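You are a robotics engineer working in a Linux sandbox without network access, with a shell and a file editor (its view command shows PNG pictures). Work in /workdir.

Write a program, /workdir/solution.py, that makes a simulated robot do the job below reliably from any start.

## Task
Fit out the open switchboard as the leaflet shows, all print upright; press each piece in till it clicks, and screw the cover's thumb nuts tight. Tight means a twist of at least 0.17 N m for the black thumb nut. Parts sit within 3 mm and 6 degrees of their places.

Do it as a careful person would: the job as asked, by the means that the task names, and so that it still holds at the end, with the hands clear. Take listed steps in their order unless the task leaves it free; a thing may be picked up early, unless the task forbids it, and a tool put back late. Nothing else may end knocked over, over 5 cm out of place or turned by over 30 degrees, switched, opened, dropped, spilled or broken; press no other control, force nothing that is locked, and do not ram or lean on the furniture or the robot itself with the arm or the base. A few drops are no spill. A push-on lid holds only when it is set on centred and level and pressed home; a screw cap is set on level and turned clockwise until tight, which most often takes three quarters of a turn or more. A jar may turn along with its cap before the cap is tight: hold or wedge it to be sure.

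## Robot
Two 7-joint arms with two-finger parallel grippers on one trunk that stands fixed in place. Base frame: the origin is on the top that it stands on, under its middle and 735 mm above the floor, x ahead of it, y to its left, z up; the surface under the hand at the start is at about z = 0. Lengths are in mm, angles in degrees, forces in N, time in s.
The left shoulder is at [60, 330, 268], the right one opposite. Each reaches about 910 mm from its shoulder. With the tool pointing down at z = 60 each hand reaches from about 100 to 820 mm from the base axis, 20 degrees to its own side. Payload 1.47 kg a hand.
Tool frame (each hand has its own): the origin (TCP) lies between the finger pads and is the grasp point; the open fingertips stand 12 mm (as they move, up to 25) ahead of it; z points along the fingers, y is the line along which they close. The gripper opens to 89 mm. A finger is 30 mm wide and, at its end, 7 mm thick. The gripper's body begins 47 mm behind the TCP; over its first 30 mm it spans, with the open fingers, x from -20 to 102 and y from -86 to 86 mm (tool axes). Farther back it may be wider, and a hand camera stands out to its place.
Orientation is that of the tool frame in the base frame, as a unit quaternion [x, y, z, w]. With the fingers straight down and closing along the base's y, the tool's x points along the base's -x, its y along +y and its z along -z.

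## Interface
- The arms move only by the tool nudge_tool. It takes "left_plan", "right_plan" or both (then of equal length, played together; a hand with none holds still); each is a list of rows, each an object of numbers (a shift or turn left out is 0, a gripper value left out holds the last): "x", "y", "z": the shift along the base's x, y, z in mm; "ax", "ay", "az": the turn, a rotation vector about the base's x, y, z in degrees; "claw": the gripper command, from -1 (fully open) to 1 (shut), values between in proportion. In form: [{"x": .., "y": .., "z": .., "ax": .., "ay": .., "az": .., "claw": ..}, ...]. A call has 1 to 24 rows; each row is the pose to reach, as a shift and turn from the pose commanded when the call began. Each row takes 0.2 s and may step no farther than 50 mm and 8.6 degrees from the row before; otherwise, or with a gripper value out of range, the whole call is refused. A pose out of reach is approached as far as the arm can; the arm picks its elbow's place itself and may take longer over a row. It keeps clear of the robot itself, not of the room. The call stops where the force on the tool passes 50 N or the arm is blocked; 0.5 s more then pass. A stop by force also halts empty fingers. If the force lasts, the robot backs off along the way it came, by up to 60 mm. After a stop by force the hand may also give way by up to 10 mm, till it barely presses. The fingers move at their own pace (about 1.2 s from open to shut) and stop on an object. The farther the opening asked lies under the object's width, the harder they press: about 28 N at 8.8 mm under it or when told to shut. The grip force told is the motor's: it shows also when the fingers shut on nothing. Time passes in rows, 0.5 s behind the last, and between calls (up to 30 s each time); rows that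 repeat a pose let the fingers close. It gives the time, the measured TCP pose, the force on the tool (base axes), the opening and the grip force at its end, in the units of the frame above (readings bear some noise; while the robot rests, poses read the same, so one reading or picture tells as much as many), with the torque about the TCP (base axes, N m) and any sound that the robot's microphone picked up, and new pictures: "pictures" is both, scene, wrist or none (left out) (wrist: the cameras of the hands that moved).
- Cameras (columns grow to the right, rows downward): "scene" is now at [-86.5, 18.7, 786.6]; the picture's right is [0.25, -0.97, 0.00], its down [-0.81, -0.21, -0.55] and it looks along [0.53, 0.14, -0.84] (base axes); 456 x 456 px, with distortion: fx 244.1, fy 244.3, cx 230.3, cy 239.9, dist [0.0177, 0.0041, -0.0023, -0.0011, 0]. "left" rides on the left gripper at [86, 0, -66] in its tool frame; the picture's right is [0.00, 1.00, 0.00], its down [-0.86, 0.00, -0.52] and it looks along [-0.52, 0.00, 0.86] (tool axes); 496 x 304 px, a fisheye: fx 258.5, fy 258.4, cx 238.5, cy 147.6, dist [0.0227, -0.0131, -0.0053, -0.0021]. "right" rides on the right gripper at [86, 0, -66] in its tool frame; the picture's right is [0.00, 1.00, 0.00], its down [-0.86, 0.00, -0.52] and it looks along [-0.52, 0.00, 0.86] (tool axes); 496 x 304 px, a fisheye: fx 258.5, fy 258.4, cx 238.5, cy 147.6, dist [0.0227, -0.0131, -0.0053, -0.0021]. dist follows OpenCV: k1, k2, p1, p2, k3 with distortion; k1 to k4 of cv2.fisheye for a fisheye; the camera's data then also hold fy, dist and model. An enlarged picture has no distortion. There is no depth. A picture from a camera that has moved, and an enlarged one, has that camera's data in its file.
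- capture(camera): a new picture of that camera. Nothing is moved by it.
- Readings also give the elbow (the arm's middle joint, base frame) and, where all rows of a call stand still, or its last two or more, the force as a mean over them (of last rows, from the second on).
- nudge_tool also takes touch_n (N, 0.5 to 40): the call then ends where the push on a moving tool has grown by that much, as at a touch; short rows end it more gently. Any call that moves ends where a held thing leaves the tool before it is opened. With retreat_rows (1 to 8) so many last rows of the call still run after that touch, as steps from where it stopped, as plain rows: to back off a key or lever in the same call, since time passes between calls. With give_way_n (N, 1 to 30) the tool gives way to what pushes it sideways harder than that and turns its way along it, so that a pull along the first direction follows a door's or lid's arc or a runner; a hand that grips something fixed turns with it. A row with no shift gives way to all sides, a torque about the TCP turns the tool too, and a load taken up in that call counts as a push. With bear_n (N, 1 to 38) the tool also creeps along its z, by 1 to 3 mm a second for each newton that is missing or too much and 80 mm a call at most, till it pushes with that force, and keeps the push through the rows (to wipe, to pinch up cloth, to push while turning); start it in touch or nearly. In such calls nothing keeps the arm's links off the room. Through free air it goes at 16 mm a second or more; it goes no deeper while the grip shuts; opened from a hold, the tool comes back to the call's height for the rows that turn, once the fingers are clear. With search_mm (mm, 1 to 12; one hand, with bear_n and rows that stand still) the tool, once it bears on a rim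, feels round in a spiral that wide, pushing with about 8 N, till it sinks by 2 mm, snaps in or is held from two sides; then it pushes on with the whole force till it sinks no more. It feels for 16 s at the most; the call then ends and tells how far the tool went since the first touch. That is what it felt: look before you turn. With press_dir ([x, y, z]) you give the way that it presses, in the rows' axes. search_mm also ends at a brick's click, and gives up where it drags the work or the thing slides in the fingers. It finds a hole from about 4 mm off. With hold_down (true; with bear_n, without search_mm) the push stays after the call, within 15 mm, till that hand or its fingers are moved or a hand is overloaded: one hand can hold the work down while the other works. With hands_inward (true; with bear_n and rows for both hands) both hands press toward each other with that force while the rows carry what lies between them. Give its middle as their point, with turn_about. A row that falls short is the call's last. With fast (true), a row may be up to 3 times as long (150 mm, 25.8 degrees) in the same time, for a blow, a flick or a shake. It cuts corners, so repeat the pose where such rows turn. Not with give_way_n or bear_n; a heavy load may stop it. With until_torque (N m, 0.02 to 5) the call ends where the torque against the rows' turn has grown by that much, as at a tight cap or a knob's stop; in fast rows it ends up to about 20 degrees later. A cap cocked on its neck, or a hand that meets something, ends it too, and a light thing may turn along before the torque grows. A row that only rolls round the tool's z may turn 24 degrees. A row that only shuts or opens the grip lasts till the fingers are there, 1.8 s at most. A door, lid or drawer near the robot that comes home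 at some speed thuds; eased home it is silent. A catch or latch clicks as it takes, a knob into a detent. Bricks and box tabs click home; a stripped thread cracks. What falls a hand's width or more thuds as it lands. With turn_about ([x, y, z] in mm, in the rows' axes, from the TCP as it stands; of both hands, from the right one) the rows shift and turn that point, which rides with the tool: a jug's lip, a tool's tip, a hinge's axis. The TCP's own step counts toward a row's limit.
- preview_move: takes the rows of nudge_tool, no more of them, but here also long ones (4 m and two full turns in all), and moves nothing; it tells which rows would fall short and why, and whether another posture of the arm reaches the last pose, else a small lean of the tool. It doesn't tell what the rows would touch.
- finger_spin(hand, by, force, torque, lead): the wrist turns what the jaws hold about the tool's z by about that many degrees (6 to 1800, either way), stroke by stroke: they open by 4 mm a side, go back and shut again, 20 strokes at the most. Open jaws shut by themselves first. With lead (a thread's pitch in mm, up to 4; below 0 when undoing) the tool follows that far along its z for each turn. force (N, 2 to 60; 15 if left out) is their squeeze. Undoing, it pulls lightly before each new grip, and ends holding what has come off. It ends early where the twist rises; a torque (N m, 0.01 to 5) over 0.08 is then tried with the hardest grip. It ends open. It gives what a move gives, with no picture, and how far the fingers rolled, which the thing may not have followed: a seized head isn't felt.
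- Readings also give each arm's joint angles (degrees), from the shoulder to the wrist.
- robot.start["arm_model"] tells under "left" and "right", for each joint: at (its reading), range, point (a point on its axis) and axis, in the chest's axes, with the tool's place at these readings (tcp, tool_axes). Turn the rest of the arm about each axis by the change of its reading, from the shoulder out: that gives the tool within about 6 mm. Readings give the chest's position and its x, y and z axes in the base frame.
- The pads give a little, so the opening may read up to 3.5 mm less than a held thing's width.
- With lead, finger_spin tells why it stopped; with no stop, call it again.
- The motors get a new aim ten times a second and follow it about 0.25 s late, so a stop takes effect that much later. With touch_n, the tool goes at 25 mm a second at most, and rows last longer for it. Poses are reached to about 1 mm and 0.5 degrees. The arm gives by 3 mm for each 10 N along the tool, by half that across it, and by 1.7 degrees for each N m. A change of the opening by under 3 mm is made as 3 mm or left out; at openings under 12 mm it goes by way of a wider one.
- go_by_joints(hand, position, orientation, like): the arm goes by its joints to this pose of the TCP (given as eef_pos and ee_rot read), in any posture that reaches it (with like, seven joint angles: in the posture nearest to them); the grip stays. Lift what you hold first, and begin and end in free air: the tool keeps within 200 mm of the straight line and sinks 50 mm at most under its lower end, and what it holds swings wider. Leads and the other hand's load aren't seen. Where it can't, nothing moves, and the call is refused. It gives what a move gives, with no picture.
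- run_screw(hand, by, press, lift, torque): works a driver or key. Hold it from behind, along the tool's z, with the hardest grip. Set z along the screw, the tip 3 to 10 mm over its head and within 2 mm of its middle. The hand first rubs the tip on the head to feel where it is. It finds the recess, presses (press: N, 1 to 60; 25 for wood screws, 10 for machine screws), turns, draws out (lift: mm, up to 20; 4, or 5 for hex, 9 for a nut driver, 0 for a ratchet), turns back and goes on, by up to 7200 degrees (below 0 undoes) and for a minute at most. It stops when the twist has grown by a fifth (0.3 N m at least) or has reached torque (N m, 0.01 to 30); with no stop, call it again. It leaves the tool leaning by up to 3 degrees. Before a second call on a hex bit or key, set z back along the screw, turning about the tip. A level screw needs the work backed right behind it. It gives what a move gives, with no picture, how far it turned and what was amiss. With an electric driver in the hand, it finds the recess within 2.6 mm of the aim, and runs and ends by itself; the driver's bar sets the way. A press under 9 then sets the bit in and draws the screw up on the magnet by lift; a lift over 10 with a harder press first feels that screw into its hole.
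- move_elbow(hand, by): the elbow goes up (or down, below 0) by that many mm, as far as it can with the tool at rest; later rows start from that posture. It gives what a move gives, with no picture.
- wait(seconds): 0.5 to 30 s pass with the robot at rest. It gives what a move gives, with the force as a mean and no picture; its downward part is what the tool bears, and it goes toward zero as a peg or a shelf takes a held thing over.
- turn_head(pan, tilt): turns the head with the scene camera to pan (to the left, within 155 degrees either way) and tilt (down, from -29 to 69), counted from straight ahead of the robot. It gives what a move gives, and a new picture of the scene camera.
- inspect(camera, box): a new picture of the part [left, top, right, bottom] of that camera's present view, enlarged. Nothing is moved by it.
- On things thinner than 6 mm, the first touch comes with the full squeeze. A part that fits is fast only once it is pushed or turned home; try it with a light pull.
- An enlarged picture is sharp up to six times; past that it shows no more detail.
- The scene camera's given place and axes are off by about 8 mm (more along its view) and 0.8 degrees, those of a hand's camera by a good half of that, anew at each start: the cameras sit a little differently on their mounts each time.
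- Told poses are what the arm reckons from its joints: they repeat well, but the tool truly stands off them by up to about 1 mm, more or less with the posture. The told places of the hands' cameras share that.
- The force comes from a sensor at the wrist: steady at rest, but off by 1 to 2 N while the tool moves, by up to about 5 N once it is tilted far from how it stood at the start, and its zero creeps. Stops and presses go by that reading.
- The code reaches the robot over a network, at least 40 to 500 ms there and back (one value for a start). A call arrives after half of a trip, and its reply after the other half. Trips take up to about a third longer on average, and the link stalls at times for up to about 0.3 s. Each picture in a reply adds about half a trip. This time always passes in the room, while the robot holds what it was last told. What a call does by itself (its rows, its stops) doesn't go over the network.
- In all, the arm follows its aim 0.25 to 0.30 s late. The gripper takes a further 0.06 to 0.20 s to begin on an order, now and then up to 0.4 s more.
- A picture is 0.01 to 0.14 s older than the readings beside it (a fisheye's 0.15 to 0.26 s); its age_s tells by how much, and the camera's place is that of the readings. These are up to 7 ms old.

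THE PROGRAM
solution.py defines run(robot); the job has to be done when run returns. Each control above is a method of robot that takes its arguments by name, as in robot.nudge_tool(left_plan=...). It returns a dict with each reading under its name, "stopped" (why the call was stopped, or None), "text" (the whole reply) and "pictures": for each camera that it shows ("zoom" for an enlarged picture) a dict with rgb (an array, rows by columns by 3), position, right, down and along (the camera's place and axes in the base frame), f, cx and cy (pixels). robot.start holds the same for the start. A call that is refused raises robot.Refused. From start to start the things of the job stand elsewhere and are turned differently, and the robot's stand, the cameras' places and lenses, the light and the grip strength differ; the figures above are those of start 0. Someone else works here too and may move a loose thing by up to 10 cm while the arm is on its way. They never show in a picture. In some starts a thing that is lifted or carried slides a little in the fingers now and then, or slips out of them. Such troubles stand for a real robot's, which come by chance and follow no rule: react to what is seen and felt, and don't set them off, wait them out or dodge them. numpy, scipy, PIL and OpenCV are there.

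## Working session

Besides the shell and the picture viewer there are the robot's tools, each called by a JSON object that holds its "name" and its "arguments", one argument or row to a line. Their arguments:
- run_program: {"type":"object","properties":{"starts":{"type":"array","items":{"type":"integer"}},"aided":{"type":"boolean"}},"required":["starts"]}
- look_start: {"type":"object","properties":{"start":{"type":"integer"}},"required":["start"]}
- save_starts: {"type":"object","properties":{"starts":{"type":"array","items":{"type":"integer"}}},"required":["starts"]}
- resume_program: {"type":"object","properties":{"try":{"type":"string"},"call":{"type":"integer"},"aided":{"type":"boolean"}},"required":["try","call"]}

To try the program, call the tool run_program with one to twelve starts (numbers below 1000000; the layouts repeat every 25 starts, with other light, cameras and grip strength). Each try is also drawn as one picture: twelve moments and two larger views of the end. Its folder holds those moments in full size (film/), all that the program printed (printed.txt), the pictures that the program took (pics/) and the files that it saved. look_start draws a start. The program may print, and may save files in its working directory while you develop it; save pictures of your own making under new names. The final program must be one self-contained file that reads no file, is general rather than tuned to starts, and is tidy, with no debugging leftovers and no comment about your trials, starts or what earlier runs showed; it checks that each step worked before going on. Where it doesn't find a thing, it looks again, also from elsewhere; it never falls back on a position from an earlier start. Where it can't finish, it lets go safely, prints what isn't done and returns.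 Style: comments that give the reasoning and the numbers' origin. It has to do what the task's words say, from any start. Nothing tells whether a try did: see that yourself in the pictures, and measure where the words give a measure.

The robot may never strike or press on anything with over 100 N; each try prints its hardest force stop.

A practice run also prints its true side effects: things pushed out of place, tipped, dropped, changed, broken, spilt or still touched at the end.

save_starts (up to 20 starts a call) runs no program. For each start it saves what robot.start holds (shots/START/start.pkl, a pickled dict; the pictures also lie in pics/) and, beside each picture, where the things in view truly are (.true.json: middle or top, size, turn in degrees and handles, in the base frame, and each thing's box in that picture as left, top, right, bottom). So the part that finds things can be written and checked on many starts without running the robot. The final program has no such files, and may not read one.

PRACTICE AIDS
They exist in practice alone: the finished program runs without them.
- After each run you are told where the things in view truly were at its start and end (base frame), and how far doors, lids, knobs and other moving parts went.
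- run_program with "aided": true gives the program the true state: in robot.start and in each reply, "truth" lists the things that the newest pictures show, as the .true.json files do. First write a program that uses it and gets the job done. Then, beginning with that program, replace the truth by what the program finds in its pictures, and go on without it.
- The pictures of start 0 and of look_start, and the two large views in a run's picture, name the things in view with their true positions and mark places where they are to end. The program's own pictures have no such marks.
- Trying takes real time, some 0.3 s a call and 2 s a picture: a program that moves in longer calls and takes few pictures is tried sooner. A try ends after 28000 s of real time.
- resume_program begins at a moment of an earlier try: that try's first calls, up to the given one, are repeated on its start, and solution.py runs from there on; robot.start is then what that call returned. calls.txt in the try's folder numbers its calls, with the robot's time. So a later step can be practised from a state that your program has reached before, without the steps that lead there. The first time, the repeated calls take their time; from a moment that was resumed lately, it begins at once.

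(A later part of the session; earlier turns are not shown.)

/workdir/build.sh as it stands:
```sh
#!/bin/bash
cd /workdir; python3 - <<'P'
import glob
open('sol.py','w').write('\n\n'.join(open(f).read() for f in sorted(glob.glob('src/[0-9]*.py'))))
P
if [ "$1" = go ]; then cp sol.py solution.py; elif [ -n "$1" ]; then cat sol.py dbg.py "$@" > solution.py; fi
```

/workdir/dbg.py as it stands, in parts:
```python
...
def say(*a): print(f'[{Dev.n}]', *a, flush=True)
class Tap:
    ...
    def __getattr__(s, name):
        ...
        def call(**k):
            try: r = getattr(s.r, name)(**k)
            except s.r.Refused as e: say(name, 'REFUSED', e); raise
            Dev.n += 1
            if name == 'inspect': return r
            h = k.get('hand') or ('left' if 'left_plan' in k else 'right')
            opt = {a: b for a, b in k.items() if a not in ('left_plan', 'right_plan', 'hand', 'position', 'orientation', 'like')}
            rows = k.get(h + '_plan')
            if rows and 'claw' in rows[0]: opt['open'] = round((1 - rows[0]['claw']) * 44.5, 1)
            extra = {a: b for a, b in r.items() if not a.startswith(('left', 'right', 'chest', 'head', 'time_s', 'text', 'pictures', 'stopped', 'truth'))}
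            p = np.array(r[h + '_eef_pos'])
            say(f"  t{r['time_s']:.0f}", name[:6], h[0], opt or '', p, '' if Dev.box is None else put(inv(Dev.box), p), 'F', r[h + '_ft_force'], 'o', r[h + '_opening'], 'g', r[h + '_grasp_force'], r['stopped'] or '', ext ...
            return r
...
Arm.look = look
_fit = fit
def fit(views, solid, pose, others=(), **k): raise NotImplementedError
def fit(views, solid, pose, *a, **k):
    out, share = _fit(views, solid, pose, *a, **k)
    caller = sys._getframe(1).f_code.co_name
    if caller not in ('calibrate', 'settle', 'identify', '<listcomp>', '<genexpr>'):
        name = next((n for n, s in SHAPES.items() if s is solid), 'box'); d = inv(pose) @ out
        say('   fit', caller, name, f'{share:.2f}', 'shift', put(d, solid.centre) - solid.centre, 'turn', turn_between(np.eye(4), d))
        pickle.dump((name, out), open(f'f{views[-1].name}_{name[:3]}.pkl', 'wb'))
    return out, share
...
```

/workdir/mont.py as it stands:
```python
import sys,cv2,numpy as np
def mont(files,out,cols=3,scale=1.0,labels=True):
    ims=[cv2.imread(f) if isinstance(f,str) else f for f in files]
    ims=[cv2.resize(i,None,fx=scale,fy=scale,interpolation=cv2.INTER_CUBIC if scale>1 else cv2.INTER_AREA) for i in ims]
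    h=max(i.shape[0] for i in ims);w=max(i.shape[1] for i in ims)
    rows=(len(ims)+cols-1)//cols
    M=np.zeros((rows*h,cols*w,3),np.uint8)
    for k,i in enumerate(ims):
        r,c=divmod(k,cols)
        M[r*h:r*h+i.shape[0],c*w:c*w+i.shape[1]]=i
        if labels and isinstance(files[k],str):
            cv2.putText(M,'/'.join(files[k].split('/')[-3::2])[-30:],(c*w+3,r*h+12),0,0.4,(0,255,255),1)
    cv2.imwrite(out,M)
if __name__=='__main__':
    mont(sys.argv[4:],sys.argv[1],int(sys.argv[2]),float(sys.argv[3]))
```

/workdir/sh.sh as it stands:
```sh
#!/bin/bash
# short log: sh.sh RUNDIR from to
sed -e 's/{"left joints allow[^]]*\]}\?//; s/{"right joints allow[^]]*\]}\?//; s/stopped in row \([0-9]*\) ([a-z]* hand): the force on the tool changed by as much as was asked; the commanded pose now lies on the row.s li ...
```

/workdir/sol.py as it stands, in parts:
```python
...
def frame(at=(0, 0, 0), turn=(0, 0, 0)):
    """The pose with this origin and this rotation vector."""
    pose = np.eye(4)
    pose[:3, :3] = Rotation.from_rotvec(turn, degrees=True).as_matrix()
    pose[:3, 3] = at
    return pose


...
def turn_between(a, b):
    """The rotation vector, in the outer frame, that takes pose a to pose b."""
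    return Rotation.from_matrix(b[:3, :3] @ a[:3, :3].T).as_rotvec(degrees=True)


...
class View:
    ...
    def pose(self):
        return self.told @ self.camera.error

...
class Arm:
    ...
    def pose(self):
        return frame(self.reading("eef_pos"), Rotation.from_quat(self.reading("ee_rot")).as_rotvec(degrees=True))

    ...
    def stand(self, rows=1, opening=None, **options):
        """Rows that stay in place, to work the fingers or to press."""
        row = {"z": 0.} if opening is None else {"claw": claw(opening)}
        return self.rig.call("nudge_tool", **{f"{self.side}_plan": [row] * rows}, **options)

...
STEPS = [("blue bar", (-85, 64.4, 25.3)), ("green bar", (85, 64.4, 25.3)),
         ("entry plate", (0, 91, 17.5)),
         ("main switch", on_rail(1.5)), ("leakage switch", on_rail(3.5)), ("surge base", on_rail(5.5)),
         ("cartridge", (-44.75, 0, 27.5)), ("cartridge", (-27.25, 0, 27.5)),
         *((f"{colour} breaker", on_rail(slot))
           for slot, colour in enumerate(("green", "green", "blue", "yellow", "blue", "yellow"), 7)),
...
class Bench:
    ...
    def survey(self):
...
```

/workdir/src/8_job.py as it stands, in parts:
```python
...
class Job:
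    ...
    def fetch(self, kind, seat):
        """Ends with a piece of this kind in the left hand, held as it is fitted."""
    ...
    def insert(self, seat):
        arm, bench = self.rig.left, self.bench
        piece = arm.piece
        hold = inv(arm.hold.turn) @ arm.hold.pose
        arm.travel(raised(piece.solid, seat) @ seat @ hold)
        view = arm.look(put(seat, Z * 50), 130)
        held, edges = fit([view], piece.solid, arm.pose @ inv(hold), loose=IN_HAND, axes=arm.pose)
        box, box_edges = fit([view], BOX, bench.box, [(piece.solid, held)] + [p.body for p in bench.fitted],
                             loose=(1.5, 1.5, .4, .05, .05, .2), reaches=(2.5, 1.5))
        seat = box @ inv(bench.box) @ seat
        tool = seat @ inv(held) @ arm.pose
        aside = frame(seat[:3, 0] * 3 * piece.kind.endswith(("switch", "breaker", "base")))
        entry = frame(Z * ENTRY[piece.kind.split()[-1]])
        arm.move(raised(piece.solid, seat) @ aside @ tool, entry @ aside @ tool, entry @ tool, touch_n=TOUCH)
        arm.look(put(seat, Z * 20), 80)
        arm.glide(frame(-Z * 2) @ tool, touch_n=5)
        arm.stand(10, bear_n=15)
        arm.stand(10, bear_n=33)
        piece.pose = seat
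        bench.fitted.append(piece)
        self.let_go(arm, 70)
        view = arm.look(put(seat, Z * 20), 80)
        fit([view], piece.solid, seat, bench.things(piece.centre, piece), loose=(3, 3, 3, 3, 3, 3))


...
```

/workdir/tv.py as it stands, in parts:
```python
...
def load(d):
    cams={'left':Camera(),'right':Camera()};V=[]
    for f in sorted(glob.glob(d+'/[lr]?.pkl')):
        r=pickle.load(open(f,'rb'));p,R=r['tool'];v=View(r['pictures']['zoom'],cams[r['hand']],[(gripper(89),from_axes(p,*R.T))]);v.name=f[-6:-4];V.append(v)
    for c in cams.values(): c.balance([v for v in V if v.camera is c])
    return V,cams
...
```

```bash
cd /workdir
python3 - <<'E'
s=open('src/8_job.py').read()
s=s.replace('''        arm.stand(10, bear_n=15)
        arm.stand(10, bear_n=33)
''','''        if piece.kind == "nut":
            arm.stand(5, bear_n=3, give_way_n=2)
            for _ in range(3):
                r = self.rig.call("finger_spin", hand="left", by=720, force=20, torque=.22, lead=1)
                print(r["text"][:300], r["text"][-300:])
                if r["stopped"]: break
        else:
          for force in (6, 12, 20, 30, 36):
            if arm.stand(8, bear_n=force, give_way_n=2).get("heard"): break
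          arm.stand(8, bear_n=1, give_way_n=1)
''')
open('src/8_job.py','w').write(s)
s=open('dbg.py').read()
s=s.replace("_fit = fit\n","""_glide = Arm.glide
def glide(self, *goals, **k):
    r = _glide(self, *goals, **k)
    if k.get('touch_n'): say('      miss', self.pose[:3, 3] - goals[-1][:3, 3], turn_between(goals[-1], self.pose))
    return r
Arm.glide = glide
_fit = fit
""").replace("def fit(views, solid, pose, others=(), **k): raise NotImplementedError\n","")
s=s.replace("r['stopped'] or '', extra or '')","(r['stopped'] or '').replace('the force on the tool changed by as much as was asked; the commanded pose now lies on the row\\'s line, as far along as the tool got', 'TOUCH'), extra or '')")
open('dbg.py','w').write(s)
E
cat > x1.py <<'E'
def run(robot):
    robot = Tap(robot)
    job = Job(robot)
    try:
        job.bench.survey()
        for kind, at in STEPS:
            seat = job.bench.box @ frame(at)
            job.fetch(kind, seat)
            job.insert(seat)
    except Exception: traceback.print_exc(file=sys.stdout)
    print('.'*1500)
E
./build.sh x1.py
```

```text
(no output)
```

{"name": "run_program", "arguments": {
  "starts": [0,8,7,2]
}}

```text
start 0: the program ran to its end; ended at 341 s after 171 calls; force stops 1, the hardest at 50 N; side effects: db surge is still touched; picture: runs/016_start0/film.png
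truly, at the start (base frame, mm): grey front cover middle [738.0, 578.0, 11.0], turned 135.0 degrees; cable entry plate middle [647.0, 258.0, 17.0], turned 45.0 degrees; red main switch middle [291.0, 101.0, 18.0], turned -5.0 degrees; black leakage switch middle [301.0, -111.0, 18.0], turned 158.0 degrees; surge protector base middle [202.0, 191.0, 18.0], turned 71.0 degrees; orange surge cartridge middle [348.0, -18.0, 7.0], turned 65.0 degrees; orange surge cartridge middle [655.0, 147.0, 7.0], turned -105.0 degrees; green circuit breaker middle [456.0, 20.0, 38.0], turned 61.0 degrees; green circuit breaker middle [293.0, 225.0, 38.0], turned 40.0 degrees; blue circuit breaker middle [492.0, 52.0, 38.0], turned 47.0 degrees; yellow circuit breaker middle [398.0, 117.0, 38.0], turned 42.0 degrees; blue circuit breaker middle [380.0, 241.0, 38.0], turned 50.0 degrees; yellow circuit breaker middle [312.0, 314.0, 38.0], turned 32.0 degrees; blue neutral bar middle [497.0, 135.0, 5.0], turned 52.0 degrees; green earth bar middle [542.0, 215.0, 5.0], turned -171.0 degrees; black thumb nut middle [820.0, 369.0, 9.0], turned 63.0 degrees
truly, at the end (base frame, mm): grey front cover middle [738.0, 578.0, 11.0], turned 135.0 degrees; cable entry plate middle [444.0, 432.0, 35.0], turned 45.0 degrees; red main switch middle [432.0, 291.0, 45.0], turned 45.0 degrees; black leakage switch middle [458.0, 316.0, 45.0], turned 45.0 degrees; surge protector base middle [326.0, 100.0, 142.0], turned -44.0 degrees; orange surge cartridge middle [348.0, -18.0, 7.0], turned 65.0 degrees; orange surge cartridge middle [655.0, 147.0, 7.0], turned -105.0 degrees; green circuit breaker middle [456.0, 20.0, 38.0], turned 61.0 degrees; green circuit breaker middle [293.0, 225.0, 38.0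], turned 40.0 degrees; blue circuit breaker middle [492.0, 52.0, 38.0], turned 47.0 degrees; yellow circuit breaker middle [398.0, 117.0, 38.0], turned 42.0 degrees; blue circuit breaker middle [380.0, 241.0, 38.0], turned 50.0 degrees; yellow circuit breaker middle [312.0, 314.0, 38.0], turned 32.0 degrees; blue neutral bar middle [404.0, 353.0, 37.0], turned 45.0 degrees; green earth bar middle [524.0, 473.0, 37.0], turned 45.0 degrees; black thumb nut middle [820.0, 369.0, 9.0], turned 63.0 degrees
ne 1576, in run
    job.fetch(kind, seat)
    ~~~~~~~~~^^^^^^^^^^^^
  File "solution.py", line 1538, in g
    t = time.process_time(); r = f(self, *a, **k)
                                 ~^^^^^^^^^^^^^^^
  File "solution.py", line 1421, in fetch
    self.hand_over(seat)
    ~~~~~~~~~~~~~~^^^^^^
  File "solution.py", line 1538, in g
    t = time.process_time(); r = f(self, *a, **k)
                                 ~^^^^^^^^^^^^^^^
  File "solution.py", line 1389, in hand_over
    right.travel(pose @ right.hold.pose)
    ~~~~~~~~~~~~^^^^^^^^^^^^^^^^^^^^^^^^
  File "solution.py", line 907, in travel
    self.check_arrival(goal)
    ~~~~~~~~~~~~~~~~~~^^^^^^
  File "solution.py", line 932, in check_arrival
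    raise Trouble(f"the {self.side} hand stopped short: {self.rig.last['stopped']}")
<run_path>.Trouble: the right hand stopped short: stopped (left hand): the force on the tool passed its limit at 50 N (the readings are from after the stop); the commanded pose is now the measured one
............................................................................................................................................................................................................................................................................................................................................................................................................................................................................................................................................................................................................................................................................................................................................................................................................................................................................................................................................................................................................................................................................................................................................................................................................................................................................................................................................................................................................................................................................................................................................................

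start 8: the program ran to its end; ended at 359 s after 176 calls; force stops 0; side effects: none; picture: runs/016_start8/film.png
truly, at the start (base frame, mm): grey front cover middle [784.0, 589.0, 11.0], turned 135.0 degrees; cable entry plate middle [701.0, 272.0, 17.0], turned 34.0 degrees; red main switch middle [377.0, 39.0, 38.0], turned 25.0 degrees; black leakage switch middle [244.0, 73.0, 18.0], turned 68.0 degrees; surge protector base middle [145.0, 199.0, 18.0], turned -64.0 degrees; orange surge cartridge middle [302.0, -57.0, 7.0], turned -67.0 degrees; orange surge cartridge middle [393.0, -70.0, 7.0], turned -110.0 degrees; green circuit breaker middle [459.0, 40.0, 38.0], turned 44.0 degrees; green circuit breaker middle [258.0, 245.0, 38.0], turned 43.0 degrees; blue circuit breaker middle [478.0, 81.0, 38.0], turned 37.0 degrees; yellow circuit breaker middle [383.0, 244.0, 39.0], turned 52.0 degrees; blue circuit breaker middle [384.0, 141.0, 38.0], turned 44.0 degrees; yellow circuit breaker middle [299.0, 297.0, 38.0], turned 48.0 degrees; blue neutral bar middle [552.0, 176.0, 5.0], turned 128.0 degrees; green earth bar middle [638.0, 179.0, 5.0], turned -128.0 degrees; black thumb nut middle [423.0, 174.0, 9.0], turned -47.0 degrees
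truly, at the end (base frame, mm): grey front cover middle [784.0, 589.0, 11.0], turned 135.0 degrees; cable entry plate middle [444.0, 432.0, 35.0], turned 45.0 degrees; red main switch middle [432.0, 291.0, 45.0], turned 45.0 degrees; black leakage switch middle [458.0, 316.0, 45.0], turned 45.0 degrees; surge protector base middle [145.0, 199.0, 18.0], turned -64.0 degrees; orange surge cartridge middle [302.0, -57.0, 7.0], turned -67.0 degrees; orange surge cartridge middle [393.0, -70.0, 7.0], turned -110.0 degrees; green circuit breaker middle [459.0, 40.0, 38.0], turned 44.0 degrees; green circuit breaker middle [258.0, 245.0, 38.0], turned 43.0 degrees; blue circuit breaker middle [478.0, 81.0, 38.0], turned 37.0 degrees; yellow circuit breaker middle [383.0, 244.0, 39.0], turned 52.0 degrees; blue circuit breaker middle [384.0, 141.0, 38.0], turned 44.0 degrees; yellow circuit breaker middle [299.0, 297.0, 38.0], turned 48.0 degrees; blue neutral bar middle [404.0, 353.0, 37.0], turned 45.0 degrees; green earth bar middle [524.0, 473.0, 37.0], turned 45.0 degrees; black thumb nut middle [423.0, 174.0, 9.0], turned -47.0 degrees
e.process_time(); r = f(self, *a, **k)
                                 ~^^^^^^^^^^^^^^^
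  File "solution.py", line 1416, in fetch
    bench.make_sure(piece)
    ~~~~~~~~~~~~~~~^^^^^^^
  File "solution.py", line 1538, in g
    t = time.process_time(); r = f(self, *a, **k)
                                 ~^^^^^^^^^^^^^^^
  File "solution.py", line 1221, in make_sure
    views += self.look_from(itertools.islice(poses, 1), piece.centre, 70)
             ~~~~~~~~~~~~~~^^^^^^^^^^^^^^^^^^^^^^^^^^^^^^^^^^^^^^^^^^^^^^
  File "solution.py", line 1205, in look_from
    arm.travel(pose)
    ~~~~~~~~~~^^^^^^
  File "solution.py", line 907, in travel
    self.check_arrival(goal)
    ~~~~~~~~~~~~~~~~~~^^^^^^
  File "solution.py", line 932, in check_arrival
    raise Trouble(f"the {self.side} hand stopped short: {self.rig.last['stopped']}")
<run_path>.Trouble: the right hand stopped short: stopped (left hand): the arm was blocked (arm near the other arm); the commanded pose is now the measured one
..................................................................................................................................................................................................................................................................................................................................................................................................................................................................................................................................................................................................................................................................................................................................................................................................................................................................................................................................................................................................................................................................................................................................................................................................................................................................................................................................................................................................................................................................................................................................................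..........

start 7: the program ran to its end; ended at 253 s after 118 calls; force stops 0; side effects: db entry is still touched; picture: runs/016_start7/film.png
truly, at the start (base frame, mm): grey front cover middle [805.0, 541.0, 11.0], turned 135.0 degrees; cable entry plate middle [621.0, 425.0, 21.0], turned 79.0 degrees; red main switch middle [103.0, 179.0, 18.0], turned -12.0 degrees; black leakage switch middle [311.0, -89.0, 18.0], turned 23.0 degrees; surge protector base middle [217.0, 245.0, 18.0], turned 143.0 degrees; orange surge cartridge middle [299.0, 39.0, 7.0], turned -90.0 degrees; orange surge cartridge middle [558.0, 191.0, 7.0], turned 134.0 degrees; green circuit breaker middle [463.0, 28.0, 38.0], turned 54.0 degrees; green circuit breaker middle [289.0, 153.0, 38.0], turned 57.0 degrees; blue circuit breaker middle [499.0, 80.0, 38.0], turned 33.0 degrees; yellow circuit breaker middle [506.0, 158.0, 38.0], turned 22.0 degrees; blue circuit breaker middle [395.0, 155.0, 38.0], turned 16.0 degrees; yellow circuit breaker middle [324.0, 271.0, 38.0], turned 45.0 degrees; blue neutral bar middle [685.0, 224.0, 5.0], turned -147.0 degrees; green earth bar middle [595.0, 148.0, 5.0], turned 45.0 degrees; black thumb nut middle [679.0, 338.0, 9.0], turned 68.0 degrees
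truly, at the end (base frame, mm): grey front cover middle [805.0, 541.0, 11.0], turned 135.0 degrees; cable entry plate middle [621.0, 425.0, 21.0], turned 79.0 degrees; red main switch middle [103.0, 179.0, 18.0], turned -12.0 degrees; black leakage switch middle [311.0, -89.0, 18.0], turned 23.0 degrees; surge protector base middle [217.0, 245.0, 18.0], turned 143.0 degrees; orange surge cartridge middle [299.0, 39.0, 7.0], turned -90.0 degrees; orange surge cartridge middle [558.0, 191.0, 7.0], turned 134.0 degrees; green circuit breaker middle [463.0, 28.0, 38.0], turned 54.0 degrees; green circuit breaker middle [289.0, 153.0, 38.0], turned 57.0 degrees; blue circuit breaker middle [499.0, 80.0, 38.0], turned 33.0 degrees; yellow circuit breaker middle [506.0, 158.0, 38.0], turned 22.0 degrees; blue circuit breaker middle [395.0, 155.0, 38.0], turned 16.0 degrees; yellow circuit breaker middle [324.0, 271.0, 38.0], turned 45.0 degrees; blue neutral bar middle [404.0, 353.0, 37.0], turned 45.0 degrees; green earth bar middle [524.0, 473.0, 37.0], turned 45.0 degrees; black thumb nut middle [679.0, 338.0, 9.0], turned 68.0 degrees
118]   t253 nudge_ l {'open': 0.0} [621.7 425.5  53.2] [119.9 -38.5  53.2] F [0.0, 0.2, 0.2] o 8.8 g 27.8  
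Traceback (most recent call last):
  File "solution.py", line 1576, in run
    job.fetch(kind, seat)
    ~~~~~~~~~^^^^^^^^^^^^
  File "solution.py", line 1538, in g
    t = time.process_time(); r = f(self, *a, **k)
                                 ~^^^^^^^^^^^^^^^
  File "solution.py", line 1419, in fetch
    self.pick(max(filter(None, grasps), key=lambda grasp: grasp.score))
    ~~~~~~~~~^^^^^^^^^^^^^^^^^^^^^^^^^^^^^^^^^^^^^^^^^^^^^^^^^^^^^^^^^^
  File "solution.py", line 1538, in g
    t = time.process_time(); r = f(self, *a, **k)
                                 ~^^^^^^^^^^^^^^^
  File "solution.py", line 1368, in pick
    self.grip(arm, piece, hold)
    ~~~~~~~~~^^^^^^^^^^^^^^^^^^
  File "solution.py", line 1377, in grip
    raise Trouble(f"the fingers stopped at {arm.reading('opening')} on the {piece.kind}")
<run_path>.Trouble: the fingers stopped at 8.8 on the entry plate
............................................................................................................................................................................................................................................................................................................................................................................................................................................................................................................................................................................................................................................................................................................................................................................................................................................................................................................................................................................................................................................................................................................................................................................................................................................................................................................................................................................................................................................................................................................................................................

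start 2: the program ran to its end; ended at 373 s after 180 calls; force stops 0; side effects: none; picture: runs/016_start2/film.png
truly, at the start (base frame, mm): grey front cover middle [770.0, 569.0, 11.0], turned 127.0 degrees; cable entry plate middle [730.0, 241.0, 17.0], turned -141.0 degrees; red main switch middle [305.0, 120.0, 38.0], turned 51.0 degrees; black leakage switch middle [338.0, -38.0, 18.0], turned -37.0 degrees; surge protector base middle [134.0, 181.0, 18.0], turned 120.0 degrees; orange surge cartridge middle [195.0, 123.0, 7.0], turned -132.0 degrees; orange surge cartridge middle [545.0, 150.0, 7.0], turned -49.0 degrees; green circuit breaker middle [458.0, 45.0, 38.0], turned 49.0 degrees; green circuit breaker middle [256.0, 223.0, 38.0], turned 54.0 degrees; blue circuit breaker middle [479.0, 80.0, 38.0], turned 44.0 degrees; yellow circuit breaker middle [340.0, 170.0, 38.0], turned 49.0 degrees; blue circuit breaker middle [416.0, 166.0, 38.0], turned 42.0 degrees; yellow circuit breaker middle [260.0, 302.0, 38.0], turned 59.0 degrees; blue neutral bar middle [625.0, 242.0, 5.0], turned -141.0 degrees; green earth bar middle [417.0, -73.0, 5.0], turned -127.0 degrees; black thumb nut middle [545.0, 224.0, 9.0], turned -44.0 degrees
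truly, at the end (base frame, mm): grey front cover middle [770.0, 569.0, 11.0], turned 127.0 degrees; cable entry plate middle [444.0, 432.0, 35.0], turned 45.0 degrees; red main switch middle [432.0, 291.0, 45.0], turned 45.0 degrees; black leakage switch middle [458.0, 316.0, 45.0], turned 45.0 degrees; surge protector base middle [134.0, 181.0, 18.0], turned 120.0 degrees; orange surge cartridge middle [195.0, 123.0, 7.0], turned -132.0 degrees; orange surge cartridge middle [545.0, 150.0, 7.0], turned -49.0 degrees; green circuit breaker middle [458.0, 45.0, 38.0], turned 49.0 degrees; green circuit breaker middle [256.0, 223.0, 38.0], turned 54.0 degrees; blue circuit breaker middle [479.0, 80.0, 38.0], turned 44.0 degrees; yellow circuit breaker middle [340.0, 170.0, 38.0], turned 49.0 degrees; blue circuit breaker middle [416.0, 166.0, 38.0], turned 42.0 degrees; yellow circuit breaker middle [260.0, 302.0, 38.0], turned 59.0 degrees; blue neutral bar middle [404.0, 353.0, 37.0], turned 45.0 degrees; green earth bar middle [524.0, 473.0, 37.0], turned 45.0 degrees; black thumb nut middle [545.0, 224.0, 9.0], turned -44.0 degrees
^^^^^^^^^^^^^^^^^^^^^^^^^^^^^^^^^^^^
  File "solution.py", line 1205, in look_from
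    arm.travel(pose)
    ~~~~~~~~~~^^^^^^
  File "solution.py", line 897, in travel
    other.make_room(np.vstack([self.balls(a) for a in np.linspace(self.reading("joint angles"), angles, 4)]))
    ~~~~~~~~~~~~~~~^^^^^^^^^^^^^^^^^^^^^^^^^^^^^^^^^^^^^^^^^^^^^^^^^^^^^^^^^^^^^^^^^^^^^^^^^^^^^^^^^^^^^^^^^^
  File "solution.py", line 888, in make_room
    self.travel(park, alone=False)
    ~~~~~~~~~~~^^^^^^^^^^^^^^^^^^^
  File "solution.py", line 905, in travel
    self.travel(self.chain((angles + self.reading("joint angles")) / 2 * [1, 1, 0, 1, 1, 1, 1])[0], False)
    ~~~~~~~~~~~^^^^^^^^^^^^^^^^^^^^^^^^^^^^^^^^^^^^^^^^^^^^^^^^^^^^^^^^^^^^^^^^^^^^^^^^^^^^^^^^^^^^^^^^^^^
  File "solution.py", line 906, in travel
    self.travel(goal, False)
    ~~~~~~~~~~~^^^^^^^^^^^^^
  File "solution.py", line 904, in travel
    raise Trouble(str(refusal)) from None
<run_path>.Trouble: it found no way there; nothing moved
............................................................................................................................................................................................................................................................................................................................................................................................................................................................................................................................................................................................................................................................................................................................................................................................................................................................................................................................................................................................................................................................................................................................................................................................................................................................................................................................................................................................................................................................................................................................................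................
```

```bash
cd /workdir && sed -i "s/print('.'\*1500)/print(' '*1500)/" x1.py; ./sh.sh runs/016_start0 56 175 230 | grep "^\[" | grep -v "check\|'open'"
```

```text
[56]   t118 nudge_ l {'touch_n': 8} [404.  353.5  70.2] [-83.9  64.5  70.2] F [0.1, 0.1, 0.0] o 10.8 g 27.7  
[56]       miss [0.  0.3 0.4] [-0.4  0.1 -0.3]
[58]   t120 nudge_ l {'touch_n': 5} [404.5 353.2  59.7] [-83.7  64.   59.7] F [0.3, 0.0, 0.9] o 10.8 g 28.3 stopped in row 1 (left hand): TOUCH 
[58]       miss [0.5 0.  3.9] [ 0.   0.2 -0.3]
[59]   t122 nudge_ l {'bear_n': 6, 'give_way_n': 2} [404.9 353.3  59.4] [-83.4  63.8  59.4] F [-0.4, 0.5, 4.7] o 10.8 g 27.8  
[60]   t125 nudge_ l {'bear_n': 12, 'give_way_n': 2} [405.  353.3  59.3] [-83.3  63.7  59.3] F [0.1, 1.5, 9.7] o 10.8 g 28.1  
[61]   t127 nudge_ l {'bear_n': 20, 'give_way_n': 2} [404.5 353.5  58.2] [-83.5  64.2  58.2] F [-3.0, -0.8, 19.6] o 10.8 g 28.1  {'heard': 'snap'}
[62]   t129 nudge_ l {'bear_n': 1, 'give_way_n': 1} [404.5 353.5  58.2] [-83.5  64.2  58.2] F [-0.2, 0.1, 0.3] o 10.8 g 28.3  
[64]   t131 nudge_ l  [403.8 352.7 128.3] [-84.6  64.1 128.3] F [0.2, 0.1, 0.1] o 19.6 g 0.1  
[65]    fit insert blue bar 0.92 shift [ 0.3 -0.4  1.3] turn [ 0.3  0.4 -0. ]
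[65] FETCH green bar real 226 cpu 24
[65] sure green bar 0.11
[65] PICK green bar right [542.3 214.5   5.5] score 0.29 merit -0.29 w 64.0 o 71.0 z [-0.5  3.7 -9.3]
[66]   t134 go_by_ r  [549.1 167.5 126.5] [-113.1 -169.5  126.5] F [-0.1, 0.4, -1.1] o 72.8 g 0.0  
[69]   t141 nudge_ r {'touch_n': 8} [544.2 206.5  25.9] [ -89.  -138.5   25.9] F [-0.2, 0.4, -1.4] o 69.9 g 0.0  
[69]       miss [-0.1  0.6  0. ] [ 0.1 -0.2 -0. ]
[71]   t144 nudge_ r  [544.4 205.8 126.6] [ -89.3 -139.2  126.6] F [0.2, 0.8, -1.4] o 64.0 g 26.6  
[71] HANDOVER
[72]   t147 go_by_ r  [400.   23.9 180.9] [-320.1 -165.3  180.9] F [-0.1, 1.5, -2.7] o 64.0 g 26.8  
[73]   t150 go_by_ l  [400.2 134.6 230.8] [-241.6  -87.3  230.8] F [0.2, 0.2, 0.1] o 19.6 g 0.0  
[75]    fit hand_over green bar 0.91 shift [ 0.1 -0.3  0.5] turn [ 5.  -0.5 -0.7]
[76]   t156 nudge_ l {'touch_n': 8} [400.5  61.5 177.6] [-293.1 -139.1  177.6] F [0.3, 0.3, -0.3] o 22.8 g 0.1  
[76]       miss [ 0.1 -0.  -0.7] [-0.1 -0.1  0.2]
[79]   t160 nudge_ r  [399.9 -50.8 231.8] [-373.1 -218.   231.8] F [-0.1, 1.7, -2.2] o 72.8 g 0.0  
[79] INSERT green bar
[80]   t164 go_by_ l  [523.6 473.4 131.7] [ 85.5  64.5 131.7] F [0.1, -0.2, 0.3] o 10.8 g 27.3  
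[81]    fit insert green bar 0.86 shift [-0.3 -0.   0.5] turn [-0.2 -0.7  0. ]
[81]    fit insert box 0.65 shift [0.5 0.  0.2] turn [ 0.  -0.   0.1]
[82]   t167 nudge_ l {'touch_n': 8} [523.7 473.2  69.3] [85.4 64.3 69.3] F [0.0, 0.3, 0.2] o 10.8 g 28.0  
[82]       miss [-0.2 -0.6  0.2] [-0.2  0.1 -0. ]
[84]   t169 nudge_ l {'touch_n': 5} [524.5 474.3  58.9] [86.8 64.5 58.9] F [0.0, 0.2, 0.6] o 10.8 g 27.7 stopped in row 1 (left hand): TOUCH 
[84]       miss [0.6 0.5 3.8] [-0.2  0.1 -0. ]
[85]   t171 nudge_ l {'bear_n': 6, 'give_way_n': 2} [524.8 474.2  58.8] [86.9 64.2 58.8] F [-1.2, -0.2, 5.3] o 10.8 g 27.6  
[86]   t174 nudge_ l {'bear_n': 12, 'give_way_n': 2} [524.8 474.1  58.6] [86.8 64.2 58.6] F [-2.4, -0.7, 13.2] o 10.8 g 28.3  
[87]   t176 nudge_ l {'bear_n': 20, 'give_way_n': 2} [524.4 473.8  57.4] [86.3 64.2 57.4] F [-3.2, 0.2, 19.6] o 10.8 g 27.7  {'heard': 'snap'}
[88]   t178 nudge_ l {'bear_n': 1, 'give_way_n': 1} [524.3 473.8  57.4] [86.3 64.3 57.4] F [2.3, 0.8, 2.0] o 10.8 g 28.4  
[90]   t181 nudge_ l  [523.1 473.5 126.7] [ 85.2  64.9 126.7] F [0.0, -0.1, -0.7] o 19.6 g 0.0  
[91]    fit insert green bar 0.92 shift [ 0.3 -0.9  1.9] turn [ 0.6  0.  -0. ]
[91] FETCH entry plate real 309 cpu 24
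[91] sure entry plate 1.00
[91] PICK entry plate left [646.7 257.9  17.1] score 2.00 merit 1.00 w 4 o 18 z [  0.  -0. -10.]
[92]   t182 go_by_ l  [647.7 256.7 134.8] [  19.7 -176.4  134.8] F [0.2, 0.1, -0.3] o 19.6 g 0.0  
[95]   t188 nudge_ l {'touch_n': 8} [646.9 258.5  50. ] [  20.4 -174.5   50. ] F [-0.1, 0.0, 0.3] o 16.7 g 0.1  
[95]       miss [0.2 0.6 0.4] [ 0.   0.  -0.2]
[97]   t191 nudge_ l  [645.9 257.  148.5] [  18.6 -174.9  148.5] F [0.0, 0.4, -0.8] o 4.0 g 26.1  
[97] INSERT entry plate
[98]   t193 go_by_ l  [444.3 431.9 149.5] [  0.1  91.4 149.5] F [0.0, -0.3, 0.0] o 4.0 g 25.1  
[99]    fit insert entry plate 0.93 shift [ 0.1 -0.3 -1.4] turn [ 0.2 -0.2  0. ]
[99]    fit insert box 0.69 shift [ 0.4 -0.2 -0.1] turn [-0.  0.  0.]
[100]   t196 nudge_ l {'touch_n': 8} [444.8 432.1 108.7] [  0.6  91.2 108.7] F [-0.2, 0.1, -0.1] o 4.0 g 25.3  
[100]       miss [0.2 0.1 0.3] [-0.2 -0.1  0.3]
[102]   t199 nudge_ l {'touch_n': 5} [445.1 432.2  68.2] [ 0.9 91.  68.2] F [0.0, 0.2, 0.8] o 4.0 g 26.1 stopped in row 2 (left hand): TOUCH 
[102]       miss [0.5 0.2 1.8] [-0.1  0.   0.2]
[103]   t201 nudge_ l {'bear_n': 6, 'give_way_n': 2} [445.5 432.6  67.9] [ 1.5 91.  67.9] F [-1.0, -0.2, 6.5] o 4.0 g 26.0  
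[104]   t203 nudge_ l {'bear_n': 12, 'give_way_n': 2} [445.5 432.6  67.8] [ 1.5 91.  67.8] F [-2.1, -0.5, 12.4] o 4.0 g 26.0  
[105]   t206 nudge_ l {'bear_n': 20, 'give_way_n': 2} [445.4 432.7  67.8] [ 1.5 91.2 67.8] F [-0.5, 0.3, 18.5] o 4.0 g 25.4  
[106]   t208 nudge_ l {'bear_n': 30, 'give_way_n': 2} [445.4 432.6  67.7] [ 1.4 91.1 67.7] F [-1.5, -0.4, 29.1] o 4.0 g 25.9  
[107]   t210 nudge_ l {'bear_n': 36, 'give_way_n': 2} [445.2 432.5  67.7] [ 1.2 91.2 67.7] F [-2.4, -0.7, 36.2] o 4.0 g 25.9  
[108]   t212 nudge_ l {'bear_n': 1, 'give_way_n': 1} [444.  432.5  68.1] [ 0.3 92.  68.1] F [2.5, 0.5, 1.7] o 4.0 g 25.1  
[110]   t215 nudge_ l  [440.8 431.2 137.3] [ -2.9  93.4 137.3] F [-0.2, -0.3, -0.1] o 12.7 g 0.1  
[111]    fit insert entry plate 0.95 shift [0.4 0.5 1.1] turn [ 0.2 -1.3 -0.1]
[111] FETCH main switch real 372 cpu 24
[111] sure main switch 1.09
[111] PICK main switch right [290.5 101.2  17.8] score 1.76 merit 0.86 w 80.0 o 89 z [ -0.   0. -10.]
[112]   t218 go_by_ r  [290.1 101.1 122.3] [-343.   -33.   122.3] F [0.1, -0.2, 0.3] o 72.8 g 0.1  
[115]   t224 nudge_ r {'touch_n': 8} [291.2 100.5  36.3] [-342.7  -34.2   36.3] F [-0.2, 0.1, 0.3] o 88.7 g 0.1  
[115]       miss [ 0.5 -0.3 -0.9] [-0.5 -0.2 -0.1]
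[117]   t227 nudge_ r  [289.8 100.5 137.3] [-343.7  -33.2  137.3] F [-0.1, 0.2, -1.9] o 80.0 g 27.2  
[117] HANDOVER
[118]   t232 go_by_ r  [400.   23.9 170.9] [-320.1 -165.3  170.9] F [-0.2, 1.6, -3.6] o 80.0 g 27.7  
[119]   t237 go_by_ l  [400.1 124.1 243.2] [-249.1  -94.7  243.2] F [0.0, 0.2, 0.1] o 12.7 g 0.1  
[121]    fit hand_over main switch 0.85 shift [ 1.4  0.1 -1. ] turn [ 0.1 -0.   0.5]
[122]   t243 nudge_ l {'touch_n': 8} [400.   58.3 180.4] [-295.7 -141.1  180.4] F [0.2, -0.5, 0.6] o 56.8 g 0.1  
[122]       miss [0.  0.4 0.4] [ 0.1 -0.2 -0. ]
[125]   t248 nudge_ r  [400.1 -39.5 234. ] [-364.9 -210.2  234. ] F [-0.5, 1.5, -1.7] o 88.7 g 0.1  
[125] INSERT main switch
[126]   t253 go_by_ l  [433.5 291.9 168.5] [-106.7    0.2  168.5] F [0.1, 0.0, 0.3] o 44.8 g 27.3  
[127]    fit insert main switch 0.87 shift [-2.2 -0.1  0. ] turn [ 0.  -0.5  0.2]
[127]    fit insert box 0.73 shift [-0.   0.2  0.3] turn [-0. -0.  0.]
[128]   t257 nudge_ l {'touch_n': 8} [434.8 293.   86.7] [-105.     0.    86.7] F [-0.1, 0.1, -0.1] o 44.8 g 27.8  
[128]       miss [-0.1 -0.5  0.1] [-0.2  0.3 -0. ]
[130]   t259 nudge_ l {'touch_n': 5} [434.6 293.6  76.4] [-104.7    0.6   76.4] F [-0.5, -0.6, 0.9] o 44.8 g 27.1 stopped in row 1 (left hand): TOUCH 
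[130]       miss [-0.3  0.1  3.8] [-0.2  0.3 -0. ]
[131]   t261 nudge_ l {'bear_n': 6, 'give_way_n': 2} [434.8 293.2  76.3] [-104.8    0.2   76.3] F [-1.4, -0.1, 6.5] o 44.8 g 27.2  
[132]   t264 nudge_ l {'bear_n': 12, 'give_way_n': 2} [434.9 292.8  76.2] [-105.    -0.2   76.2] F [-1.7, -0.2, 13.4] o 44.8 g 27.7  
[133]   t266 nudge_ l {'bear_n': 20, 'give_way_n': 2} [434.3 292.8  75.2] [-105.5    0.2   75.2] F [-2.1, -0.8, 20.5] o 44.8 g 27.2  {'heard': 'snap'}
[134]   t268 nudge_ l {'bear_n': 1, 'give_way_n': 1} [434.3 292.8  75.2] [-105.5    0.2   75.2] F [2.8, 0.5, 0.1] o 44.8 g 27.7  
[136]   t270 nudge_ l  [432.8 292.8 144.6] [-106.5    1.3  144.6] F [-0.2, -0.1, -0.3] o 53.6 g 0.0  
[137]    fit insert main switch 0.82 shift [-0.2 -0.2  0.4] turn [ 0.1  0.1 -0.1]
[137] FETCH leakage switch real 498 cpu 25
[137] sure leakage switch 0.17
[137] PICK leakage switch right [ 301.1 -111.    17.8] score 1.76 merit 0.86 w 80.0 o 89 z [ -0.  -0. -10.]
[138]   t273 go_by_ r  [ 300.5 -111.   121.7] [-485.9 -190.1  121.7] F [-0.3, 0.2, -0.2] o 88.7 g 0.1  
[141]   t278 nudge_ r {'touch_n': 8} [ 301.8 -111.4   37.4] [-485.2 -191.3   37.4] F [0.1, 0.2, 0.4] o 88.7 g 0.1  
[141]       miss [0.2 0.1 0.2] [ 0.  -0.  -0.2]
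[143]   t282 nudge_ r  [ 301.3 -111.9  137.2] [-485.9 -191.3  137.2] F [-0.4, -0.1, -1.7] o 80.0 g 27.7  
[143] HANDOVER
[144]   t284 go_by_ r  [399.3  24.7 170.3] [-320.  -164.3  170.3] F [-0.4, 1.2, -3.5] o 80.0 g 27.9  
[145]   t289 go_by_ l  [400.4 124.2 243.4] [-248.8  -94.8  243.4] F [0.3, 0.0, 0.0] o 53.6 g 0.2  
[147]    fit hand_over leakage switch 0.86 shift [ 1.6  0.  -1. ] turn [0.1 0.1 0. ]
[148]   t295 nudge_ l {'touch_n': 8} [399.1  57.5 180.5] [-296.9 -141.   180.5] F [-0.1, 0.2, 0.4] o 56.4 g 0.0  
[148]       miss [-0.2 -0.6  0.5] [ 0.   0.  -0.2]
[151]   t300 nudge_ r  [399.6 -39.5 234.1] [-365.3 -209.8  234.1] F [-0.5, 0.7, -1.8] o 88.7 g 0.0  
[151] INSERT leakage switch
[152]   t305 go_by_ l  [459.6 317.4 168. ] [-70.2  -0.3 168. ] F [0.1, -0.4, 0.3] o 44.8 g 27.6  
[153]    fit insert leakage switch 0.87 shift [-2.4  0.2  0.5] turn [ 0.2 -0.5  0.1]
[153]    fit insert box 0.72 shift [-0.1  0.2  0.1] turn [-0.  0. -0.]
[154]   t309 nudge_ l {'touch_n': 8} [460.1 318.6  86. ] [-69.    0.2  86. ] F [0.0, 0.0, 0.0] o 44.8 g 27.1  
[154]       miss [-0.4 -0.4 -0.1] [-0.1  0.2 -0.3]
[156]   t311 nudge_ l {'touch_n': 5} [460.1 318.9  76.2] [-68.8   0.4  76.2] F [-0.7, -0.1, 0.5] o 44.8 g 26.9 stopped in row 1 (left hand): TOUCH 
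[156]       miss [-0.4 -0.1  4.1] [ 0.1 -0.2  0.2]
[157]   t313 nudge_ l {'bear_n': 6, 'give_way_n': 2} [460.3 318.9  76.1] [-68.6   0.3  76.1] F [-1.8, 0.3, 6.1] o 44.8 g 27.4  
[158]   t316 nudge_ l {'bear_n': 12, 'give_way_n': 2} [460.4 319.1  76. ] [-68.4   0.3  76. ] F [-1.1, -0.3, 10.7] o 44.8 g 27.1  
[159]   t318 nudge_ l {'bear_n': 20, 'give_way_n': 2} [460.1 318.8  74.9] [-68.8   0.3  74.9] F [-3.6, -0.9, 21.6] o 44.8 g 28.1  {'heard': 'snap'}
[160]   t320 nudge_ l {'bear_n': 1, 'give_way_n': 1} [460.  318.8  74.9] [-68.9   0.4  74.9] F [2.6, 0.8, 1.6] o 44.8 g 27.5  
[162]   t322 nudge_ l  [458.7 318.9 143.4] [-69.7   1.4 143.4] F [0.3, 0.2, -0.4] o 53.6 g 0.1  
[163]    fit insert leakage switch 0.81 shift [ 0.  -0.3  1.2] turn [0.2 0.  0.2]
[163] FETCH surge base real 583 cpu 26
[163] sure surge base 0.08
[163] PICK surge base right [202.  190.6  17.8] score 1.86 merit 0.96 w 80.0 o 89 z [ -0.   0. -10.]
[164]   t327 go_by_ l  [510.   70.2 330.1] [-209.6 -210.5  330.1] F [0.1, 0.3, 0.0] o 53.6 g 0.0  
[165]   t330 go_by_ r  [202.2 191.  122.1] [-341.4   92.7  122.1] F [0.0, 0.1, 0.8] o 88.7 g 0.2  
[168]   t335 nudge_ r {'touch_n': 8} [202.2 190.6  37.1] [-341.7   92.4   37.1] F [0.0, 0.0, 0.4] o 88.7 g 0.0  
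[168]       miss [-0.1  0.2 -0.1] [-0.  -0.2 -0.1]
[170]   t338 nudge_ r  [201.8 189.1 135.4] [-343.    91.7  135.4] F [-0.6, 0.0, -0.7] o 80.0 g 27.3  
[170] HANDOVER
[171]   t341 go_by_ r  [333.5  92.9 159. ] [-318.2  -69.5  159. ] F [-0.2, 1.5, -2.0] o 80.0 g 27.6 stopped (left hand): the force on the tool passed its limit at 50 N (the readings are from after the stop); the commanded pose is 
```

```bash
cd /workdir && ./sh.sh runs/016_start8 170 180 200| grep "^\[" ; ./sh.sh runs/016_start2 174 185 200| grep "^\["; ./sh.sh runs/016_start7 110 120 200| grep "^\["; python3 mont.py v/m.png 3 1 runs/016_start0/film/*11* runs/016_start8/film/*11* runs/016_start2/film/*11*; ls runs/016_start0/film
```

```text
[170]   t351 nudge_ l {'bear_n': 1, 'give_way_n': 1} [458.7 317.3  75.2] [-70.5  -0.6  75.2] F [2.4, 0.8, 1.2] o 44.9 g 27.5  
[171]   t353 nudge_ l {'open': 53.8} [457.6 317.   74.1] [-71.5  -0.   74.1] F [0.2, -0.3, -0.4] o 53.6 g 0.1  
[172]   t354 nudge_ l  [456.6 317.  144.3] [-72.2   0.7 144.3] F [-0.3, -0.2, -1.1] o 53.6 g 0.0  
[173]    fit insert leakage switch 0.79 shift [ 0.1 -1.3  2.2] turn [0.2 0.1 0.2]
[173] FETCH surge base real 626 cpu 32
[174]   t357 go_by_ l  [485.7 628.  330.5] [168.1 200.2 330.5] F [0.1, -0.5, -0.8] o 53.6 g 0.0  
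[175]   t359 go_by_ r  [173.4 113.2 184.6] [-416.6   56.6  184.6] F [-9.0, 2.9, -1.2] o 88.8 g 0.1 stopped (left hand): the arm was blocked (arm near the other arm); the commanded pose is now the meas
[174]   t369 go_by_ r  [ 81.7 155.1 171.9] [-452.8  152.1  171.9] F [-0.5, 0.0, 0.1] o 88.8 g 0.1  
[175] go_by_joints REFUSED it found no way there; nothing moved
[175] go_by_joints REFUSED it found no way there; nothing moved
[176]   t372 go_by_ l  [556.2 486.9 329.5] [117.4  51.4 329.5] F [0.1, -0.1, 0.0] o 53.5 g 0.0  
[176] go_by_joints REFUSED it found no way there; nothing moved
[110]   t242 nudge_ l {'bear_n': 1, 'give_way_n': 1} [523.9 473.   58.2] [84.4 64.3 58.2] F [3.4, 1.0, 0.3] o 10.8 g 28.0  
[111]   t243 nudge_ l {'open': 20.0} [523.8 472.9  58. ] [84.2 64.3 58. ] F [-0.1, 0.3, 0.5] o 19.6 g 0.0  
[112]   t244 nudge_ l  [523.  472.6 127. ] [ 83.4  64.6 127. ] F [-0.2, 0.3, -0.1] o 19.6 g 0.1  
[113]    fit insert green bar 0.93 shift [ 0.7 -0.4  1.8] turn [ 0.9 -0.4  0.1]
[113] FETCH entry plate real 433 cpu 28
[113] sure entry plate 1.00
[113] PICK entry plate left [621.8 425.4  21.2] score 1.70 merit 1.00 w 4 o 11 z [  0.  -0. -10.]
[114]   t246 go_by_ l  [621.9 425.6 134.8] [120.1 -38.6 134.8] F [-0.1, 0.3, 0.0] o 19.6 g 0.1  
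[115]   t248 nudge_ l {'open': 11.0} [622.  425.8 135. ] [120.3 -38.5 135. ] F [-0.2, 0.4, 0.2] o 10.8 g 0.1  
[116]    check nut 0.80 col 0.86 [ 0.7 -0.2  0. ] [-0. -0. -0.]
[117]   t252 nudge_ l {'touch_n': 8} [621.9 425.6  53.6] [120.1 -38.6  53.6] F [0.1, 0.2, 0.4] o 10.8 g 0.2  
[117]       miss [0.1 0.2 0. ] [-0.2  0.  -0.1]
[118]   t253 nudge_ l {'open': 0.0} [621.7 425.5  53.2] [119.9 -38.5  53.2] F [0.0, 0.2, 0.2] o 8.8 g 27.8  
00_0s.png
01_17s.png
02_37s.png
03_55s.png
04_97s.png
05_122s.png
06_150s.png
07_178s.png
08_210s.png
09_253s.png
10_299s.png
11_341s.png
```

```bash
cd /workdir && python3 mont.py v/m.png 3 1.3 runs/016_start0/film/11* runs/016_start8/film/11* runs/016_start2/film/11*; cat > x2.py <<'E'
def run(robot):
    print(robot.start['text'])
    r = robot.capture(camera='left'); r = robot.capture(camera='right')
E
./build.sh x2.py; python3 - <<'E'
import pickle
s=pickle.load(open('/workdir/shots/7/start.pkl','rb'))
import numpy as np
np.set_printoptions(precision=1,suppress=True)
print(s['arm_model']['left'])
E
```

```text
{'at': [-54.98, -22.25, 25.91, 114.0, 9.52, 86.24, 148.57], 'range': [[-175.0, 175.0], [-116.0, 118.0], [-175.0, 175.0], [-3.0, 181.0], [-175.0, 175.0], [-95.0, 178.0], [-175.0, 175.0]], 'point': [[60.0, 330.0, 0.0], [60.0, 330.0, 0.0], [-3.7, 239.1, 271.2], [40.2, 261.8, 289.1], [342.9, 431.4, 343.0], [342.9, 431.4, 343.0], [407.8, 471.1, 246.1]], 'axis': [[0.0, 0.0, -1.0], [-0.819, 0.5738, 0.0], [0.2173, 0.3101, -0.9255], [-0.5045, 0.8474, 0.1655], [-0.8518, -0.5199, 0.0652], [-0.521, 0.8536, 0.0004], [-0.0001, -0.0005, 1.0]], 'slides': [False, False, False, False, False, False, False], 'tcp': [407.8, 471.2, 96.3], 'tool_axes': [[-1.0, 0.0006, -0.0001], [0.0006, 1.0, 0.0005], [0.0001, 0.0005, -1.0]]}
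```

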